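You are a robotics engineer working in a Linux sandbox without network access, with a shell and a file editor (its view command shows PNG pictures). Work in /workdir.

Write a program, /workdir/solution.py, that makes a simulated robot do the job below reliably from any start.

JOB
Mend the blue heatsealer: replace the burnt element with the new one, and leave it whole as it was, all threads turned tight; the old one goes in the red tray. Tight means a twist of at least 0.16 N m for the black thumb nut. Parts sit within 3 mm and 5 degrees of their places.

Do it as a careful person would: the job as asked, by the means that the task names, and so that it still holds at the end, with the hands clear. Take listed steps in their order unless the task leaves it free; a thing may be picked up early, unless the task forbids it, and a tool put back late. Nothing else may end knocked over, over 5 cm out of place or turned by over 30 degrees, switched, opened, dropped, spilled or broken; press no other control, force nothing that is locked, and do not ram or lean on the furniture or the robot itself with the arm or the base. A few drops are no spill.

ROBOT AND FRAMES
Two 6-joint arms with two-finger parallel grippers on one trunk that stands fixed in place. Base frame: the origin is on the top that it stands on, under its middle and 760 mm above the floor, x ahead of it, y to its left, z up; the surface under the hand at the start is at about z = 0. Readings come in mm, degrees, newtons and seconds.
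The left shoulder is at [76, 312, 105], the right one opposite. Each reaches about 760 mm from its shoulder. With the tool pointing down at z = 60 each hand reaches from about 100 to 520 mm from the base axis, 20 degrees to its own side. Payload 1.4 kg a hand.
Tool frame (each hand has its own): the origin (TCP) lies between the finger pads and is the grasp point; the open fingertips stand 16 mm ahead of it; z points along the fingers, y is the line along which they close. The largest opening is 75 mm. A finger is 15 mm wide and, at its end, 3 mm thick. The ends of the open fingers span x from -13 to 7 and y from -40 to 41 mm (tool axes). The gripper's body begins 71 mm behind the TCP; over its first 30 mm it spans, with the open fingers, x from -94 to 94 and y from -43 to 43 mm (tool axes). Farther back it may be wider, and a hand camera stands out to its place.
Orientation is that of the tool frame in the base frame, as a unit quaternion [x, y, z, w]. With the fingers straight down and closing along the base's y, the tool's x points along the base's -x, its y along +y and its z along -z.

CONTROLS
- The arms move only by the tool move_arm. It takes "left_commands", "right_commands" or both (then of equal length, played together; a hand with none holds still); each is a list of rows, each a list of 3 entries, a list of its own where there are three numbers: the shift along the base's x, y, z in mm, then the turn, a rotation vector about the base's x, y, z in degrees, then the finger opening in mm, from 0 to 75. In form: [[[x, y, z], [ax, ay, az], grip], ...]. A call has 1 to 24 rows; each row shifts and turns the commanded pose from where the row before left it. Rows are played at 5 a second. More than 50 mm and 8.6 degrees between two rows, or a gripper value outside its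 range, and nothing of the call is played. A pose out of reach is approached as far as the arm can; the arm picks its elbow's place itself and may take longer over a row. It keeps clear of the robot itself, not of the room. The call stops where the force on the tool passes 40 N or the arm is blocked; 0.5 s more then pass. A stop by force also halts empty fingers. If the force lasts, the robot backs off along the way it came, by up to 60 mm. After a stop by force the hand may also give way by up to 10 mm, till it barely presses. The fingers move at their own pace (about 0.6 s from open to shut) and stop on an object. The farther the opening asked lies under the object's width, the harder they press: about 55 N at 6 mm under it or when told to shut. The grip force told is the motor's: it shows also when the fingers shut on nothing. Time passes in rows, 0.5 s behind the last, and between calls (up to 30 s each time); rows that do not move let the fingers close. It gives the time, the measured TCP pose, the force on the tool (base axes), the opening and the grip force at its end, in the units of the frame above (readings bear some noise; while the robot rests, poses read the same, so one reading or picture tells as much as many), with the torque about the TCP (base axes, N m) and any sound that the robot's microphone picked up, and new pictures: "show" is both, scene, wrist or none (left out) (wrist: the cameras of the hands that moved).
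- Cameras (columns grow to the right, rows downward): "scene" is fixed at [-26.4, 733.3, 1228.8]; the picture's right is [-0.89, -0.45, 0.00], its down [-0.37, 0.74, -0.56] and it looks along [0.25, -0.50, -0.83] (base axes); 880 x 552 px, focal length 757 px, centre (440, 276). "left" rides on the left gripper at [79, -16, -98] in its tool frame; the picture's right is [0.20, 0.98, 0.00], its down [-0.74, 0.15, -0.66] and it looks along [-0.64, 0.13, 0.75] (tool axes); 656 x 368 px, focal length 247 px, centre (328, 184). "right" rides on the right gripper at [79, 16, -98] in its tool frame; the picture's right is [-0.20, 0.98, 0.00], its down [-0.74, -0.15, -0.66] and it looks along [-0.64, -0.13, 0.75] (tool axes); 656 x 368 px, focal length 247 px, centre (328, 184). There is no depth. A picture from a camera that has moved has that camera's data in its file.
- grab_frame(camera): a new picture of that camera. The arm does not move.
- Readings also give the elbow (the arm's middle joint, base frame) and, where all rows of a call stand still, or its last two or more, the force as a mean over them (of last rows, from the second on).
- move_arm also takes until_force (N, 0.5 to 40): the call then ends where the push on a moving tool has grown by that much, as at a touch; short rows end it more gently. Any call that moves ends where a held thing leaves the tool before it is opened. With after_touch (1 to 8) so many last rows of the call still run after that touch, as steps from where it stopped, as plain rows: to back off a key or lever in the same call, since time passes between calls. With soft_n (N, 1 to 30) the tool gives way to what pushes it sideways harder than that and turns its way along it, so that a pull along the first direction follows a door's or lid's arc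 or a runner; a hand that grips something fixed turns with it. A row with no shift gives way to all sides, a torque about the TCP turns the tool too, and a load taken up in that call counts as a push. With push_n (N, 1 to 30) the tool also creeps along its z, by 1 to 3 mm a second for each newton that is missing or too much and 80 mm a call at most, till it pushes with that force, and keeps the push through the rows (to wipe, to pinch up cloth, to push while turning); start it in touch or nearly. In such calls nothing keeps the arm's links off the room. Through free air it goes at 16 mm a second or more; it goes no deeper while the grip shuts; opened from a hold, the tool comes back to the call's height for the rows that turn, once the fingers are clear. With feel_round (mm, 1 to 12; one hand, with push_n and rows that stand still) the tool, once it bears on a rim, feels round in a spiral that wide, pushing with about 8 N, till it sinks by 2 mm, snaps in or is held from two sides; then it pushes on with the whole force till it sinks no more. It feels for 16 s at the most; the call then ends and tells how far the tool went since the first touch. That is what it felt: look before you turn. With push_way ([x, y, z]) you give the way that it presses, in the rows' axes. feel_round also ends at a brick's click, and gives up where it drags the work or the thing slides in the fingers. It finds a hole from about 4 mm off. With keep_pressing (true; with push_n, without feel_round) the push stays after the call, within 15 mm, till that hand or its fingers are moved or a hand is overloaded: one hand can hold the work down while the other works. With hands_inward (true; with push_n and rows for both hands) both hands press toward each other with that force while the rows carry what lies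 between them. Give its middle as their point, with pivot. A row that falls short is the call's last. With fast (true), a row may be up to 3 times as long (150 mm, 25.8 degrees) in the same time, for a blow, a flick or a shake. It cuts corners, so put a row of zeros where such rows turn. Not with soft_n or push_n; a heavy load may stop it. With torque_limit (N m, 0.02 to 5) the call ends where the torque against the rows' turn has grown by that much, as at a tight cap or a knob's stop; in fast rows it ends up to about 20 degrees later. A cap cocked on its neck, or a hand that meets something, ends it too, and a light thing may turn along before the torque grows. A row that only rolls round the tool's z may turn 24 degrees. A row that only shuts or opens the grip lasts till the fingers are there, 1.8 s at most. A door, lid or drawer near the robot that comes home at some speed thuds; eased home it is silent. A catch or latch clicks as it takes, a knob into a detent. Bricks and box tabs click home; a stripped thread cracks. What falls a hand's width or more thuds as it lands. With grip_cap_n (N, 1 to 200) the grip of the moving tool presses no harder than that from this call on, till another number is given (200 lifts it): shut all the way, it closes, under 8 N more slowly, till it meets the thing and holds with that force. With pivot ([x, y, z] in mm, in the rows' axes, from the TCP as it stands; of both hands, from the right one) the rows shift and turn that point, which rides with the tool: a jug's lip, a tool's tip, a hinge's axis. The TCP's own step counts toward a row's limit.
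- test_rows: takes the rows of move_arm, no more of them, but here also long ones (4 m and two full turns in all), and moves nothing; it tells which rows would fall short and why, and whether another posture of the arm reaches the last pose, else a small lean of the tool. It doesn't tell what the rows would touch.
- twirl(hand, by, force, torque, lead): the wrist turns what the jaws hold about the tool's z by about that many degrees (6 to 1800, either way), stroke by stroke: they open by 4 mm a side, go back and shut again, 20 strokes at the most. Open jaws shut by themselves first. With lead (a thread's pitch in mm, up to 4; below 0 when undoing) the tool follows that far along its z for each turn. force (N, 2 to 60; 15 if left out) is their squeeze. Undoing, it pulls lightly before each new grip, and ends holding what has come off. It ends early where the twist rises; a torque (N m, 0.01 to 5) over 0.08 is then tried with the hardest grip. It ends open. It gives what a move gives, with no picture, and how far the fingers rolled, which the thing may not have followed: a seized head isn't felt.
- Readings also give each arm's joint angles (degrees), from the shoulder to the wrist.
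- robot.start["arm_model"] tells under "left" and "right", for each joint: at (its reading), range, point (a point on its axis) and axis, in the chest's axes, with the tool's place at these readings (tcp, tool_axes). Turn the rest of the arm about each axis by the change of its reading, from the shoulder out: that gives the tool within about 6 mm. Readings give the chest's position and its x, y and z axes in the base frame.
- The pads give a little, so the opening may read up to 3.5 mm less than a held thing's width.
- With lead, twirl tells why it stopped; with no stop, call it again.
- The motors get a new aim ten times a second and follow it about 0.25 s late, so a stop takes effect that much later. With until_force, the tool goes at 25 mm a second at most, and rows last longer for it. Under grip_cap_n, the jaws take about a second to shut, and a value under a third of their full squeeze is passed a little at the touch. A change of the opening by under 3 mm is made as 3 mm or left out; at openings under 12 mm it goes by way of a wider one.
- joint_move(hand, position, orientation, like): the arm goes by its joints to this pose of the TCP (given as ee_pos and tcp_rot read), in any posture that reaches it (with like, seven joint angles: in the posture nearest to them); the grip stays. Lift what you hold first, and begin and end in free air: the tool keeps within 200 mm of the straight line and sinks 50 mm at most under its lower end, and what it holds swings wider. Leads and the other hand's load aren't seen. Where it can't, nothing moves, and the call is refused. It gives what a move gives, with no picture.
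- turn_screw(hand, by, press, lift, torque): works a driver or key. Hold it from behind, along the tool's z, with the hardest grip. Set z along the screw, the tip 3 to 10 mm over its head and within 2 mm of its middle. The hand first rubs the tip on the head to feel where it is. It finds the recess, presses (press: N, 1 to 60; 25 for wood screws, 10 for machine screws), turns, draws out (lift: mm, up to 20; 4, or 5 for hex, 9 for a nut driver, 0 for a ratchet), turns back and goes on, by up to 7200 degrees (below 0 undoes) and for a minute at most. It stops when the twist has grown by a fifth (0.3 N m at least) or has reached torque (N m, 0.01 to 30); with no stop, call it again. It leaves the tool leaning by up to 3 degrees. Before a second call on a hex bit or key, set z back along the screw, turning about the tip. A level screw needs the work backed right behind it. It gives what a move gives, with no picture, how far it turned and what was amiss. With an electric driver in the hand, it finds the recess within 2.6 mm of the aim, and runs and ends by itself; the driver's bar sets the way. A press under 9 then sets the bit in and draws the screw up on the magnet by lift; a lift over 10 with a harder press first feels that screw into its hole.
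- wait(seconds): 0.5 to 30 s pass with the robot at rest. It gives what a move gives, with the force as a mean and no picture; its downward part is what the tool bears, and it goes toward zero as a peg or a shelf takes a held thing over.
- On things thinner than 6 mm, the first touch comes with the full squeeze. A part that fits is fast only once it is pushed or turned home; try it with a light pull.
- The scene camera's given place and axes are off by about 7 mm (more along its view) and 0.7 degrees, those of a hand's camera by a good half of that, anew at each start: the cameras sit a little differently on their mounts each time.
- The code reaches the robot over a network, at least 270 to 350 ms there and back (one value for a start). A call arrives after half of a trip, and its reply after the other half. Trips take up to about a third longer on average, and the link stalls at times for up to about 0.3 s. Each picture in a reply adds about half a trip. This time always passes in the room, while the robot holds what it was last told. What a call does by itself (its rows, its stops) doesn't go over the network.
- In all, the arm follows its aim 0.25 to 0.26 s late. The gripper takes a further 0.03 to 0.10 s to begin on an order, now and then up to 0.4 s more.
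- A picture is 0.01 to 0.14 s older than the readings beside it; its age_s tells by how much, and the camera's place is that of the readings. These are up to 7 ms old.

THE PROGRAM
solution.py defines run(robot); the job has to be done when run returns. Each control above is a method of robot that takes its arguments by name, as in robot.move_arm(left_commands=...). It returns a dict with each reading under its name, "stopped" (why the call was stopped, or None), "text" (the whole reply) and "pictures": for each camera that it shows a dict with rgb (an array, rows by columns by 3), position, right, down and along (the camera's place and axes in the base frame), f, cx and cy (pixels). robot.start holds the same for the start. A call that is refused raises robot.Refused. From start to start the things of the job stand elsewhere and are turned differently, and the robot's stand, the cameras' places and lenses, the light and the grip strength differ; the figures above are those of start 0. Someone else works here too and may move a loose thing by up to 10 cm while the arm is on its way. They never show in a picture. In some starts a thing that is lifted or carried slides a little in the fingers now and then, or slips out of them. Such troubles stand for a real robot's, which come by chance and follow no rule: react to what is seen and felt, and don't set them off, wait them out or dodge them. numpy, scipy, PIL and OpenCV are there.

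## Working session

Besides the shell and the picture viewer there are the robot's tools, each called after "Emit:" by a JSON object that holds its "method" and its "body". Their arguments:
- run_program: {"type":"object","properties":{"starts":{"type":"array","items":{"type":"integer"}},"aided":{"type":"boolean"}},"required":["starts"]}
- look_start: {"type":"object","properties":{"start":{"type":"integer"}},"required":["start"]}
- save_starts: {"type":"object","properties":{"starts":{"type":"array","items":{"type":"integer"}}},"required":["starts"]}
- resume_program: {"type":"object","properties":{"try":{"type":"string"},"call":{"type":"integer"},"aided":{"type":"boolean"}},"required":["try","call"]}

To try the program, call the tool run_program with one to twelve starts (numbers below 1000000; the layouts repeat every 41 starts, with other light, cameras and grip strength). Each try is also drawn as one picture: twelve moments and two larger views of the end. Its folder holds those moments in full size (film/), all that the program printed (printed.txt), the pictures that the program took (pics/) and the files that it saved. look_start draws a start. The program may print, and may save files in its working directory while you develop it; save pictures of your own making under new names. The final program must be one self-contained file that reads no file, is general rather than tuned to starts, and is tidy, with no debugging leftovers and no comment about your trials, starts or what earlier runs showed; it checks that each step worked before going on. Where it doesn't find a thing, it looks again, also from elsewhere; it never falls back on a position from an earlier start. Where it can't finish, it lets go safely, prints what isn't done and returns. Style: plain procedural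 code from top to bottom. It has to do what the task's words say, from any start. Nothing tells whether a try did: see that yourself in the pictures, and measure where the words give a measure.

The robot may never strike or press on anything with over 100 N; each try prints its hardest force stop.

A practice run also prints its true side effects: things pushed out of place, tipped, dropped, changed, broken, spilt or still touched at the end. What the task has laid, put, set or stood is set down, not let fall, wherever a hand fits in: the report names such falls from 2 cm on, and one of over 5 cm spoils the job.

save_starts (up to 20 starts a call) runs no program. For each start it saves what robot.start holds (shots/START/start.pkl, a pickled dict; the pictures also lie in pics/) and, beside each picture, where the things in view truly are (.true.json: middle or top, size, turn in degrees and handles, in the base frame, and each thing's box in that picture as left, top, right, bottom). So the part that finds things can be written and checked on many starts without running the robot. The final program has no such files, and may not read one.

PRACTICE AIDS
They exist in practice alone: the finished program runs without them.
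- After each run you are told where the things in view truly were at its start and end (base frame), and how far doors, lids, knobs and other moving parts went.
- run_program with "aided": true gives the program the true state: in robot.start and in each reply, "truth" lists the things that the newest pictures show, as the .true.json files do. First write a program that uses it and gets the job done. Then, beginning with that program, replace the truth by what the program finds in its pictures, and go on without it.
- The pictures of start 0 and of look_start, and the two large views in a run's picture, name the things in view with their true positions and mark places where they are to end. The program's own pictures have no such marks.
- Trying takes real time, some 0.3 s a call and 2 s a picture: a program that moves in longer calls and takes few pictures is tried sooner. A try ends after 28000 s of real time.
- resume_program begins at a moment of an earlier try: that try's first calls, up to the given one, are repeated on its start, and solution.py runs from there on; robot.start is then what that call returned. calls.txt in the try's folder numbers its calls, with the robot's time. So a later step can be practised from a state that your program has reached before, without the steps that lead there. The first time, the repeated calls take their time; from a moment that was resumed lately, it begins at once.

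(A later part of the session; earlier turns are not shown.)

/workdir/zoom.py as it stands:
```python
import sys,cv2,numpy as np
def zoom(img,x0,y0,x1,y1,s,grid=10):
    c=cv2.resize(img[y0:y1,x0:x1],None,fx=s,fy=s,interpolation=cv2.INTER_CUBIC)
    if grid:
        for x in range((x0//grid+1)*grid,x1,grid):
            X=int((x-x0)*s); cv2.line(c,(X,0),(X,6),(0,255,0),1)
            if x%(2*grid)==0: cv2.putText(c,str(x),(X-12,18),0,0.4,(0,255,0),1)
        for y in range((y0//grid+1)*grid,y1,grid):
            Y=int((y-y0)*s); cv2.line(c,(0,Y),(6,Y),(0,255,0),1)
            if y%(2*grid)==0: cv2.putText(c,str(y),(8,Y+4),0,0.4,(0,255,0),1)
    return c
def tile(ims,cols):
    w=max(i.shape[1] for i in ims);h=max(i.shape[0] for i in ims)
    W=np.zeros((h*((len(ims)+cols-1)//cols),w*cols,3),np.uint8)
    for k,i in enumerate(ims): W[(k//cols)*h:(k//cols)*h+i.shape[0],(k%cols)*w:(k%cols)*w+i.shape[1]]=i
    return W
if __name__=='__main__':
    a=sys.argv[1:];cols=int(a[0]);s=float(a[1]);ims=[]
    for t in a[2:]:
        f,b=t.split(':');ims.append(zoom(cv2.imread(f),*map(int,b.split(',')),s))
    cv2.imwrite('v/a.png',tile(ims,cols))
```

```bash
cd /workdir && ls && wc -l src/*.py dev.py main.py lib.py && cat src/a_geom.py src/b_model.py
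```

```text
V.pkl
armfit.py
armfit2.py
ba0.py
ba1.py
base0.py
build.sh
dev.py
eng0.py
fing.pkl
fingers_fit.py
geo0.py
kin.py
lib.py
main.py
mont.py
obs.pkl
pics
runs
shots
solution.py
src
start0
t1.py
t2.py
t3.py
t4.py
t5.py
t6.py
t7.py
tt.py
v
zoom.py
   77 src/a_geom.py
  100 src/b_model.py
  209 src/c_vision.py
  202 src/d_arm.py
   99 src/e_plan.py
   29 src/e_see.py
   62 src/f_nut.py
   43 dev.py
   46 main.py
   32 lib.py
  899 total
"""Mend the blue heatsealer: swap its burnt element for the new one.

The hand cameras are matched against edge models of the sealer and its parts. That gives the
parts' poses and, from the sealer, the gap between each arm's readings and its true pose.
Lengths are in mm and angles in degrees. A pose is a 4 x 4 matrix in the base frame. A twist is
a shift and a rotation vector about a given point.
"""
import cv2
import numpy as np
from scipy.spatial.distance import cdist
from scipy.spatial.transform import Rotation

EX, EY, EZ = np.eye(3)
ORIGIN = np.zeros(3)


class Trouble(Exception):
    """A step did not work."""


# ---------------------------------------------------------------- geometry

def rot(vector):
    return cv2.Rodrigues(np.radians(np.asarray(vector, float)))[0]


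def rotvec(R):
    return Rotation.from_matrix(R).as_rotvec(degrees=True)


def pose(place=ORIGIN, R=np.eye(3)):
    T = np.eye(4)
    T[:3, :3], T[:3, 3] = R, place
    return T


def flat(x, y, z=0.0, yaw=0.0):
    return pose((x, y, z), rot(EZ * yaw))


def inv(T):
    return pose(-T[:3, :3].T @ T[:3, 3], T[:3, :3].T)


def apply(T, points):
    return np.asarray(points) @ T[:3, :3].T + T[:3, 3]


def unit(v):
    return v / np.maximum(np.linalg.norm(v, axis=-1, keepdims=True), 1e-9)


def twist(x, centre):
    R = rot(x[3:])
    return pose(centre + x[:3] - R @ centre, R)


def gap(A, B):
    """The twist about B's origin that takes pose B to pose A."""
    return np.r_[A[:3, 3] - B[:3, 3], rotvec(A[:3, :3] @ B[:3, :3].T)]


def raised(T, height):
    return pose(EZ * height) @ T


def yaw_of(T):
    return np.degrees(np.arctan2(T[1, 0], T[0, 0]))


def tilt_of(T):
    return np.degrees(np.arccos(np.clip(T[2, 2], -1, 1)))


def wrap(angle, period=360.0):
    return (angle + period / 2) % period - period / 2


# ---------------------------------------------------------------- shapes
# An edge sample is a row: point, tangent, the normals of its two faces, radius of its rounding.
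# A solid hides edges: a box or an upright cylinder, given by its lowest and highest corner.

def line(a, b, n1, n2, radius=0.0, step=4.0):
    a, b = np.array(a, float), np.array(b, float)
    count = max(3, int(np.linalg.norm(b - a) / step))
    along = (np.arange(count)[:, None] + 0.5) / count
    return np.c_[a + (b - a) * along, np.tile(np.r_[unit(b - a), n1, n2, radius], (count, 1))]


def ring(centre, radius, count, facing=EZ, outward=1):
    angle = np.arange(count) * 2 * np.pi / count
    out = np.c_[np.cos(angle), np.sin(angle), 0 * angle]
    return np.c_[centre + radius * out, np.cross(EZ, out), np.tile(facing, (count, 1)), outward * out, 0 * angle]


def rectangle(x, y, z, outward=1):
    return np.concatenate([np.r_[line((-x, s * y, z), (x, s * y, z), EZ, outward * s * EY),
                                 line((s * x, -y, z), (s * x, y, z), EZ, outward * s * EX, step=1.5)]
                           for s in (-1, 1)])


def shaft(x, radius, low, high):
    return np.concatenate([line((x, 0, low), (x, 0, high), a * EX, b * EY, radius, 1.5)
                           for a in (-1, 1) for b in (-1, 1)])


def box(x, y, low, high, x0=0.0, y0=0.0):
    return "box", np.array([x0 - x, y0 - y, low]), np.array([x0 + x, y0 + y, high])


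def cylinder(radius, low, high, x0=0.0):
    return ("cylinder",) + box(radius, radius, low, high, x0)[1:]


def shape(edges, solids):
    return {"edges": np.concatenate(edges), "solids": solids}


STUD_X, PIN_X, DECK = 114.0, 90.0, 60.0


def body_shape():
    """x runs toward the hinge and y toward the label; the origin is on the table under the element."""
    r = 5.6
    x0, x1, y, low, high = -132.9 + r, 185.0, 40.1 - r, 4.4 + r, DECK - r
    edges = [line((x0, -y, high), (x0, y, high), EZ, -EX, r, 3), line((x0, -y, low), (x0, y, low), -EZ, -EX, r)]
    for s in (-1, 1):
        edges += [line((x0, s * y, high), (x1, s * y, high), EZ, s * EY, r),
                  line((x0, s * y, low), (x1, s * y, low), -EZ, s * EY, r, 8),
                  line((x0, s * y, low), (x0, s * y, high), -EX, s * EY, r, 3)]
    edges += [line((-3.1, 40.3, z), (91.3, 40.3, z), EY, EY) for z in (15.4, 46.1)]
    edges += [line((x, 40.3, 15.4), (x, 40.3, 46.1), EY, EY, step=3) for x in (-3.1, 91.3)]
    return shape(edges, [box(160, 38.3, 6, 58.3, 29), box(156, 34.5, 50, DECK, 29)])


def frame_shape():
    edges, solids = [rectangle(100, 10.1, 3, -1)], []
    for s in (-1, 1):
        edges += [line((s * 127, -24, 3), (s * 127, 24, 3), EZ, s * EX, step=2.5),
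                  line((-70, s * 24, 11.9), (70, s * 24, 11.9), EZ, s * EY),
                  line((-70, s * 21.7, 11.9), (70, s * 21.7, 11.9), EZ, -s * EY, step=8)]
        for e in (-1, 1):
            edges += [line((e * 70, s * 24, 3), (e * 127, s * 24, 3), EZ, s * EY),
                      line((e * 69.7, s * 24, 3), (e * 69.7, s * 24, 12), e * EX, s * EY, step=2)]
        solids += [box(70, 1.15, 0, 11.9, 0, s * 22.85), box(127, 6.95, 0, 3, 0, s * 17.05),
                   box(13.5, 24, 0, 3, s * 113.5)]
    return shape(edges, solids)


def cover_shape():
    return shape([rectangle(84, 8.5, 10)], [box(84, 8.5, 0, 10), box(84, 20, 0, 2)])


def element_shape():
    edges = [rectangle(97.8, 6, 7.5)] + [ring((s * PIN_X, 0, 7.5), 2.7, 12, outward=-1) for s in (-1, 1)]
    return shape(edges, [box(97.8, 6, 0, 7.5)])


def nut_shape():
    edges = [ring((0, 0, 16), 12.25, 32), ring((0, 0, 5.3), 12.25, 32, -EZ), ring((0, 0, 16), 2.55, 12, outward=-1),
             shaft(0, 12.4, 6, 15)]
    return shape(edges, [cylinder(12.25, 5.3, 16), cylinder(7.5, 0, 5.3)])


SHAPES = {"sealer": body_shape(), "burnt element": element_shape(), "new element": element_shape(),
          "cover": cover_shape(), "frame": frame_shape(), "end nut": nut_shape(), "hinge nut": nut_shape()}
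SEATS = {"burnt element": flat(0, 0, DECK), "new element": flat(0, 0, DECK), "cover": flat(0, 0, DECK),
         "frame": flat(0, 0, DECK + 2), "end nut": flat(-STUD_X, 0, DECK + 5), "hinge nut": flat(STUD_X, 0, DECK + 5)}

# The outlines of the right hand's shut fingers as its camera sees them, and that camera's mount,
# in the tool frame. The left hand is the mirror image.
FINGERS = (np.array([[4.71, -25.37, -64.17], [6.81, -23.08, -49.73], [6.56, -7.8, -12.49], [6.37, -3.14, 14.93],
                     [5.56, -0.56, 14.81], [-6.05, -0.04, 13.17], [-48.35, -2.47, -34.11]]),
           np.array([[-57.63, 2.34, -45.32], [-9.05, -0.79, 9.75], [4.55, -0.19, 16.2], [6.26, 2.29, 15.25],
                     [6.35, 7.22, -12.55], [6.31, 24.94, -54.71], [6.17, 24.97, -62.33], [-41.98, 24.05, -63.06]]))
MOUNT = pose((78.62, 16.3, -98.21), rot((-29.499, -36.235, 96.816)))
```

```bash
cd /workdir && cat src/c_vision.py src/d_arm.py
```

```text
# ---------------------------------------------------------------- edge matching

def project(view, points):
    local = (points - view["pose"][:3, 3]) @ view["pose"][:3, :3]
    return local[..., :2] / np.maximum(local[..., 2:], 1.0) * view["f"] + view["centre"]


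def make_view(picture, camera_pose):
    rgb = picture["rgb"]
    image = np.sqrt(rgb.astype(np.float32) + 8) * 16
    return {"rgb": rgb, "image": cv2.GaussianBlur(image, (0, 0), 0.6), "pose": camera_pose, "f": picture["f"],
            "centre": np.array([picture["cx"], picture["cy"]]) - 0.5,
            "mask": np.zeros(rgb.shape[:2], bool), "maps": {}}


def edge_maps(view, blur):
    """Edge strength in eight directions, spread by blur pixels."""
    maps = view["maps"]
    if not maps:
        image = cv2.GaussianBlur(view["image"], (0, 0), 0.8)
        gx, gy = cv2.Sobel(image, -1, 1, 0) / 8, cv2.Sobel(image, -1, 0, 1) / 8
        xx, xy, yy = (gx * gx).sum(2), (gx * gy).sum(2), (gy * gy).sum(2)
        strength, angle = (xx + yy) / (xx + yy + 36) * ~view["mask"], 0.5 * np.arctan2(2 * xy, xx - yy)
        maps[0] = [(strength * np.cos(angle - k * np.pi / 8) ** 8).astype(np.float32) for k in range(8)]
    if blur not in maps:
        maps[blur] = np.stack([cv2.GaussianBlur(m, (0, 0), blur) for m in maps[0]]) * np.sqrt(1 + blur ** 2 / 2)
    return maps[blur]


def outline(edges, T, eye):
    """The points and tangents of the edges of a shape at pose T, and which of them face the eye."""
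    points, radius = apply(T, edges[:, :3]), edges[:, 12]
    tangents, n1, n2 = [edges[:, i:i + 3] @ T[:3, :3].T for i in (3, 6, 9)]
    sight = unit(eye - points)
    side = unit(np.cross(tangents, sight))
    side *= np.sign((side * (n1 + n2)).sum(1))[:, None]
    points = points + radius[:, None] * unit(side + sight * (radius / np.linalg.norm(eye - points, axis=1))[:, None])
    a, b = (n1 * unit(eye - points)).sum(1), (n2 * unit(eye - points)).sum(1)
    return points, tangents, np.where(radius > 0, a * b < 0, np.maximum(a, b) > 0.03)


def hidden(points, eye, items):
    behind = np.zeros(len(points), bool)
    for form, T in items:
        start = apply(inv(T), eye)
        ray = apply(inv(T), points) - start + 1e-9
        length = np.linalg.norm(ray, axis=1)
        for kind, low, high in form["solids"]:
            a, b = (low - start) / ray, (high - start) / ray
            enter, leave = np.minimum(a, b).max(1), np.maximum(a, b).min(1)
            if kind == "cylinder":
                off, square = start[:2] - (low + high)[:2] / 2, (ray[:, :2] ** 2).sum(1)
                middle = -ray[:, :2] @ off / square
                half = np.sqrt(np.maximum(middle ** 2 - (off @ off - (high[0] - low[0]) ** 2 / 4) / square, 0))
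                enter, leave = np.maximum(enter, middle - half), np.minimum(leave, middle + half)
            behind |= (np.minimum(leave, 1) - np.maximum(enter, 0)) * length > 0.5
    return behind


def in_picture(view, points):
    u = project(view, points)
    height, width = view["mask"].shape
    inside = (u > 3).all(-1) & (u < (width - 4, height - 4)).all(-1)
    inside &= (points - view["pose"][:3, 3]) @ view["pose"][:3, 2] > 15
    inside[inside] = ~view["mask"][u[inside][:, 1].astype(int), u[inside][:, 0].astype(int)]
    return inside


def visible_edges(view, items, others=()):
    """Points of the items' edges that the view should show, with their normals in the picture."""
    eye = view["pose"][:3, 3]
    points, tangents, seen = map(np.concatenate, zip(*[outline(form["edges"], T, eye) for form, T in items]))
    seen &= in_picture(view, points)
    seen[seen] = ~hidden(points[seen], eye, list(items) + list(others))
    points, tangents = points[seen], tangents[seen]
    along = unit(project(view, points + 0.1 * tangents) - project(view, points))
    return points, np.c_[along[:, 1], -along[:, 0]]


def pixel_rates(view, points, centre):
    """How the points move in the picture under a twist about centre."""
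    R = view["pose"][:3, :3]
    local = (points - view["pose"][:3, 3]) @ R
    rates = np.zeros((len(points), 2, 3))
    rates[:, 0, 0] = rates[:, 1, 1] = 1 / local[:, 2]
    rates[:, :, 2] = -local[:, :2] / local[:, 2:] ** 2
    rates = view["f"] * rates @ R.T
    return np.concatenate([rates, np.radians(np.cross((points - centre)[:, None], rates))], 2)


def rough_twist(view, points, normals, centre, spread, rng):
    """Random search, from blurred to sharp, for the twist that lays the edges on the picture's."""
    way = np.round(np.arctan2(normals[:, 1], normals[:, 0]) * 8 / np.pi).astype(int) % 8
    u, rates = project(view, points).astype(np.float32), pixel_rates(view, points, centre).astype(np.float32)
    height, width = view["mask"].shape
    reach = np.sqrt(((rates * spread) ** 2).sum((1, 2)).mean())
    stiffness = np.einsum("nij,nik->jk", rates, rates) / len(points)
    trials = np.r_[np.zeros((1, 6)), rng.normal(size=(3000, 6)) * spread]
    for blur in np.repeat([b for b in (8, 5, 3, 2, 1.2, 0.8) if b <= max(reach / 3, 0.8)], 2):
        at = u + 0.5 + np.einsum("nij,mj->mni", rates, trials.astype(np.float32), optimize=True)
        x, y = np.clip(at[..., 0], 0, width - 1).astype(int), np.clip(at[..., 1], 0, height - 1).astype(int)
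        score = edge_maps(view, blur)[way, y, x].mean(1) - 0.004 * ((trials / spread) ** 2).sum(1)
        best = trials[np.argsort(-score)[:60]]
        scatter = np.linalg.inv(stiffness / (blur / 2) ** 2 + np.diag(1 / (0.4 * spread) ** 2))
        trials = np.r_[best, np.repeat(best, 24, 0) + rng.multivariate_normal(np.zeros(6), scatter, 60 * 24)]
    return best[0]


def profiles(image, u, normals, reach):
    """Differences across the edge at half-pixel steps along each normal."""
    steps = np.arange(-reach - 1, reach + 1.01, 0.5)
    along, total = np.c_[-normals[:, 1], normals[:, 0]], 0
    for k in (-1, 0, 1):
        at = (u[:, None] + steps[:, None] * normals[:, None] + k * along[:, None]).astype(np.float32)
        total = total + cv2.remap(image, at[..., 0], at[..., 1], cv2.INTER_LINEAR, borderMode=cv2.BORDER_REPLICATE)
    return (total[:, 2:] - total[:, :-2]) / 3, steps[2:-2]


def nearest_peaks(slopes, steps):
    """Offset and weight of the strong, near peak in each profile."""
    a, b, c = slopes[:, :-2], slopes[:, 1:-1], slopes[:, 2:]
    peak = (b >= a) & (b > c) & (b > 4)
    pick = np.arange(len(b)), (peak * np.sqrt(np.abs(b)) * np.exp(-1.4 * (steps / steps[-1]) ** 2)).argmax(1)
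    a, b, c = a[pick], b[pick], c[pick]
    offsets = steps[pick[1]] + 0.25 * np.clip((a - c) / np.minimum(a - 2 * b + c, -1e-6), -1, 1)
    return offsets, peak[pick] * b * b / (b * b + 100)


def robust_step(rates, offsets, weights, x, spread, reach):
    step = np.zeros(len(x))
    for _ in range(4):
        weighted = rates.T * weights / (1 + ((offsets - rates @ step) / (0.22 * reach)) ** 2) ** 2
        information = weighted @ rates + np.diag(1 / spread ** 2)
        step = np.linalg.solve(information, weighted @ offsets - x / spread ** 2)
    matched = (np.abs(offsets - rates @ step) < 1) & (weights > 0.2)
    return step, np.linalg.inv(information), matched


def fit(view, items, centre, spread, others=(), tries=1):
    """Move the items as one body, by about spread at most, so that their edges match the view.

    Gives the move, its twist and covariance, and the share and count of the edge points matched.
    """
    spread, rng = np.array(spread, float), np.random.default_rng(0)
    best = {"move": np.eye(4), "twist": np.zeros(6), "cov": np.diag(spread ** 2), "share": 0.0, "count": 0, "score": -9}
    for attempt in range(tries + 1):
        x = np.zeros(6)
        for stage in ("wide", "narrow")[:2 * (attempt > 0)] + (4, 3, 3, 2, 2, 2):
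            points, normals = visible_edges(view, [(form, twist(x, centre) @ T) for form, T in items], others)
            if len(points) < 12:
                break
            if isinstance(stage, str):
                some = rng.permutation(len(points))[:300]
                x = x + rough_twist(view, points[some], normals[some], centre + x[:3],
                                    spread if stage == "wide" else spread / 3, rng)
                continue
            slopes, steps = profiles(view["image"], project(view, points), normals, stage)
            offsets, weights = nearest_peaks(np.linalg.norm(slopes, axis=2), steps)
            rates = np.einsum("ni,nij->nj", normals, pixel_rates(view, points, centre + x[:3]))
            step, cov, matched = robust_step(rates, offsets, weights, x, spread, stage)
            x = x + step
        else:
            score = (matched * weights).mean() - 0.003 * ((x / spread) ** 2).sum()
            if score > best["score"]:
                best = {"move": twist(x, centre), "twist": x, "cov": cov, "share": matched.mean(),
                        "count": int(matched.sum()), "score": score}
    return best


def mount_pose(hand, error):
    T = MOUNT @ twist(error, ORIGIN)
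    return T if hand == "right" else np.diag([1.0, -1, 1, 1]) @ T @ np.diag([-1.0, 1, 1, 1])


def finger_mask(hand, view, mount, opening):
    half = opening / 2
    parts = (np.r_[FINGERS[0], [[-60, 0, -66], [6, -26, -72]]] - EY * half, np.r_[FINGERS[1], [[-60, 0, -66]]] + EY * half,
             np.array([[-50, -70, -62], [-50, 70, -62], [20, 70, -95], [20, -70, -95]]),
             np.array([[-10, -27, -62], [-10, 45, -62], [10, 45, -80], [10, -27, -80]]) - EY * half)
    mask = np.zeros(view["mask"].shape, np.uint8)
    for corners in parts:
        u = project(dict(view, pose=mount), corners * (1, 1 if hand == "right" else -1, 1))
        cv2.fillPoly(mask, [np.round(u).astype(np.int32)], 1)
    return cv2.dilate(mask, np.ones((7, 7), np.uint8)) > 0


def fit_mount(hand, picture, opening):
    """Find how the camera sits on the hand from the outline of the dark fingers."""
    view = make_view(picture, MOUNT)
    light = view["image"].max(2)
    light = light if hand == "right" else light[:, ::-1].copy()
    rows = np.concatenate([line(a, b, EZ, EZ, step=2) for finger, s in zip(FINGERS, (-1, 1))
                           for a, b in zip(finger[:-1] + s * EY * opening / 2, finger[1:] + s * EY * opening / 2)])
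    rows = rows[project(view, rows[:, :3])[:, 1] < 295]
    spread, error = np.array([2.3, 2.3, 4.6, 0.25, 0.25, 0.25]), np.zeros(6)

    def pixels(x, shift=0.0):
        return project(dict(view, pose=mount_pose("right", x)), rows[:, :3] + shift * rows[:, 3:6])

    for reach in (30, 24, 16, 10, 6, 4, 3, 2, 2):
        u = pixels(error)
        normals = unit(pixels(error, 0.1) - u)[:, ::-1] * (1, -1)
        offsets, weights = nearest_peaks(*profiles(light, u, normals, reach))
        rates = np.stack([((pixels(error + 0.01 * e) - u) * normals).sum(1) / 0.01 for e in np.eye(6)], 1)
        step, _, matched = robust_step(rates, offsets, weights, error, 2 * spread, reach * (1 + (reach > 5)))
        error = error + step
    return mount_pose(hand, error), matched.mean()


# ---------------------------------------------------------------- arms
# A hand's joints are kept as its readings give them. The true tool pose is the read one plus an
# error that is learnt from the pictures as a Gaussian process over the joints.

JOINTS = [0, 1, 3, 4, 5, 6]
FRICTION_LAG = np.array([0.28, 0.72, 0.62, 0.35, 0.32, 0.42])
JOINT_PLAY, JOINT_ERROR, FOOT_ERROR = 0.15, 2.0, np.array([10, 10, 10, 1.2, 1.2, 1.2])
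POSTURE = np.array([25.0, 25, 80, 70, 90, 0])
world = {}


def chain(arm, q):
    """The read tool pose at joints q, its rates by the joints, and a point on each joint's axis."""
    T, axes, points = pose(arm["chest"]), [], []
    for axis, point, turn in zip(arm["axes"], arm["points"], q - arm["zero"]):
        axes.append(T[:3, :3] @ axis)
        points.append(apply(T, point))
        T = T @ twist(np.r_[ORIGIN, axis * turn], point)
    T, axes, points = T @ arm["tool"], np.array(axes), np.array(points)
    return T, np.c_[np.radians(np.cross(axes, T[:3, 3] - points)), axes].T, points


def solve(arm, T, q):
    """Joints for a read pose, regardless of their limits; None where the arm is too short."""
    for _ in range(30):
        at, rates, _ = chain(arm, q)
        miss = gap(T, at)
        if np.abs(miss).max() < 0.005:
            return q
        step = np.linalg.solve(rates.T @ rates + 1e-4 * np.eye(6), rates.T @ miss)
        q = q + step * min(1.0, 25 / np.abs(step).max())
    return None


def error_terms(arm, q, play):
    T, rates, _ = chain(arm, q)
    lever = np.radians(np.cross(np.eye(3), T[:3, 3] - arm["foot"])).T
    foot = np.block([[np.eye(3), lever], [np.zeros((3, 3)), np.eye(3)]]) * FOOT_ERROR
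    tool = np.kron(np.diag([0.7, 0.3]), T[:3, :3])
    basis = np.c_[JOINT_ERROR * rates, foot, tool, 0.015 * rates * (q - POSTURE), 0.1 * rates * play]
    return {"q": q, "pose": T, "rates": rates, "basis": basis, "travel": arm["travel"] + np.abs(q - arm["q"])}


def error_kernel(a, b):
    joint = (0.12 ** 2 * np.exp(-((a["q"] - b["q"]) ** 2).sum() / 1800)
             + 0.08 ** 2 * np.exp(-np.abs(a["travel"] - b["travel"])))
    return a["basis"] @ b["basis"].T + (a["rates"] * joint) @ b["rates"].T


def arm_error(arm, q):
    terms = error_terms(arm, q, np.clip(arm["play"] + (q - arm["q"]) / JOINT_PLAY, -1, 1))
    return sum((error_kernel(terms, seen) @ seen["weight"] for seen in arm["seen"]), np.zeros(6)), terms


def true_pose(arm, q=None):
    error, terms = arm_error(arm, arm["q"] if q is None else q)
    return twist(error, terms["pose"][:3, 3]) @ terms["pose"]


def learn(arm, T, cov):
    """Take in that the tool truly is at pose T now."""
    new = error_terms(arm, arm["q"], arm["play"])
    new.update(error=gap(T, new["pose"]), noise=cov + np.diag([0.1] * 3 + [0.05] * 3) ** 2)
    seen = arm["seen"] = arm["seen"][:8] + arm["seen"][8:][-40:] + [new]
    K = np.block([[error_kernel(a, b) + (a["noise"] if a is b else 0) for b in seen] for a in seen])
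    arm["inverse"] = np.linalg.inv(K)
    for one, weight in zip(seen, (arm["inverse"] @ np.concatenate([s["error"] for s in seen])).reshape(-1, 6)):
        one["weight"] = weight


def doubt(arm):
    """Standard deviations of the tool's true pose."""
    terms = error_terms(arm, arm["q"], arm["play"])
    known = np.hstack([np.zeros((6, 0))] + [error_kernel(terms, seen) for seen in arm["seen"]])
    return np.sqrt(np.diag(error_kernel(terms, terms) - known @ arm["inverse"] @ known.T))


def joints_for(arm, T, margin=1.5, rounds=3):
    """Joint readings at which the tool truly is at pose T; None if that is out of reach."""
    offset = T[:2, 3] - arm["foot"][:2]
    bearing = np.degrees(np.arctan2(offset[1], offset[0]))
    roll = wrap(bearing + 180 - yaw_of(T)) * arm["axes"][0][2]
    q = solve(arm, T, np.r_[bearing * arm["axes"][0][2], POSTURE[1:5], roll])
    for _ in range(rounds):
        if q is None:
            return None
        error = arm_error(arm, q)[0]
        q = solve(arm, pose(T[:3, 3] - error[:3], rot(-error[3:]) @ T[:3, :3]), q)
    if q is None or (q < arm["range"][:, 0] + margin).any() or (q > arm["range"][:, 1] - margin).any():
        return None
    return q


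def take_readings(reply):
    for arm in world["arms"].values():
        hand = arm["hand"]
        T = pose(reply[hand + "_ee_pos"], Rotation.from_quat(reply[hand + "_tcp_rot"]).as_matrix())
        q = solve(arm, T, np.array(reply[hand + "_joint angles"])[JOINTS])
        step = q - arm.get("q", q)
        arm.update(q=q, opening=reply[hand + "_opening"], force=np.array(reply[hand + "_contact_force"]),
                   torque=np.array(reply[hand + "_torque"]), squeeze=reply[hand + "_grip_force"],
                   play=np.clip(arm["play"] + step / JOINT_PLAY, -1, 1), travel=arm["travel"] + np.abs(step))


def set_up(robot):
    world.clear()
    world.update(robot=robot, arms={}, poses={}, fitted=[])
    for hand in ("left", "right"):
        model, chest = robot.start["arm_model"][hand], np.array(robot.start["chest position"])
        axes, points = unit(np.array(model["axis"])[JOINTS]), np.array(model["point"])[JOINTS]
        tool = pose(model["tcp"], Rotation.from_matrix(np.array(model["tool_axes"]).T).as_matrix())
        world["arms"][hand] = {
            "hand": hand, "chest": chest, "axes": axes, "points": points, "tool": tool, "foot": chest + points[0],
            "zero": np.array(model["at"])[JOINTS], "range": np.array(model["range"])[JOINTS], "seen": [],
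            "play": np.zeros(6), "travel": np.zeros(6), "sag": np.zeros(6), "mount": mount_pose(hand, np.zeros(6)),
            "inverse": np.zeros((0, 0)), "grip": 75.0, "held": None}
    take_readings(robot.start)
    for arm in world["arms"].values():
        arm["command"] = arm["q"]


def send(arm, commands, grip=None, **options):
    """Play one row for each set of joint commands; grip is one opening or one for each row."""
    grips = np.broadcast_to(arm["grip"] if grip is None else grip, len(commands))
    commands = np.clip(commands, arm["range"][:, 0] + 0.6, arm["range"][:, 1] - 0.6)
    for first in range(0, len(commands), 24):
        poses = [chain(arm, q)[0] for q in [arm["command"], *commands[first:first + 24]]]
        steps = [gap(b, a) for a, b in zip(poses, poses[1:])]
        rows = [[step[:3].tolist(), step[3:].tolist(), float(g)] for step, g in zip(steps, grips[first:])]
        reply = world["robot"].move_arm(**{arm["hand"] + "_commands": rows}, **options)
        take_readings(reply)
        arm.update(command=commands[first + len(rows) - 1], grip=rows[-1][2])
        if reply["stopped"] or "out of reach" in reply["text"]:
            arm["command"] = arm["q"]
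            break
    return reply


def lead(arm, stops, last, pace, turn):
    """Commands from last through the joint stops, leading by what friction holds each joint back."""
    commands, lag = [], last - stops[0]
    for start, stop in zip(stops, stops[1:]):
        way = stop - start
        lag = np.where(np.abs(way) > 0.1, arm["sag"] + np.sign(way) * FRICTION_LAG * np.minimum(0.5 + np.abs(way), 0.9), lag)
        move = chain(arm, (start + stop) / 2)[1] @ (stop + lag - last)
        count = int(1 + max(np.linalg.norm(move[:3]) / pace, np.linalg.norm(move[3:]) / turn))
        commands += list(np.linspace(last, stop + lag, count + 1)[1:])
        last = commands[-1]
    return commands


def drive(arm, stops, pace=35.0, free=True, **options):
    """Go through the joint stops. A move through free air also shows how far the joints sag."""
    stops = [arm["q"], *stops]
    reply = send(arm, lead(arm, stops, arm["command"], pace, min(7.0, pace / 3)), **options)
    if free and not reply["stopped"]:
        moved = np.abs(stops[-1] - stops[-2]) > 1
        arm["sag"] = np.clip(arm["sag"] + 0.25 * moved * np.clip(stops[-1] - arm["q"], -1, 1), -1.5, 1.5)
    return reply


def hand_pose(place, heading, pitch=0.0):
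    """Fingers down, the camera looking toward heading; pitch leans the fingers toward heading."""
    return pose(place, rot(EZ * heading) @ rot(-EY * pitch) @ np.diag([-1.0, 1, -1]))


def reach(arm, T):
    q = joints_for(arm, T)
    if q is None:
        raise Trouble("the %s hand cannot reach where it has to" % arm["hand"])
    return q


def go(arm, *poses, **options):
    return drive(arm, [reach(arm, T) for T in poses], **options)


def settle(arm, T, within=0.5, height=1.0, points=ORIGIN[None], rounds=25):
    """Creep to pose T until the given points of the tool are within so many mm of their places."""
    for _ in range(rounds):
        miss = apply(true_pose(arm), points) - apply(T, points)
        if np.linalg.norm(miss[:, :2], axis=1).max() < within and np.abs(miss[:, 2]).max() < height:
            return True
        way, lag = reach(arm, T) - arm["q"], arm["command"] - arm["q"] - arm["sag"]
        slack = (np.abs(way) > 0.06) & (lag * np.sign(way) < 0.6 * FRICTION_LAG)
        lag = np.where(slack, 0.6 * FRICTION_LAG * np.sign(way), np.clip(lag, -2 * FRICTION_LAG, 2 * FRICTION_LAG))
        send(arm, [arm["q"] + arm["sag"] + lag + 0.7 * np.clip(way, -2, 2)])
    return False


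def set_grip(arm, opening):
    return send(arm, [arm["command"]], opening)


def look(arm):
    reply = send(arm, [arm["command"]], show="wrist")
    view = make_view(reply["pictures"][arm["hand"]], true_pose(arm) @ arm["mount"])
    view["mask"] = finger_mask(arm["hand"], view, arm["mount"], arm["opening"])
    return view
```

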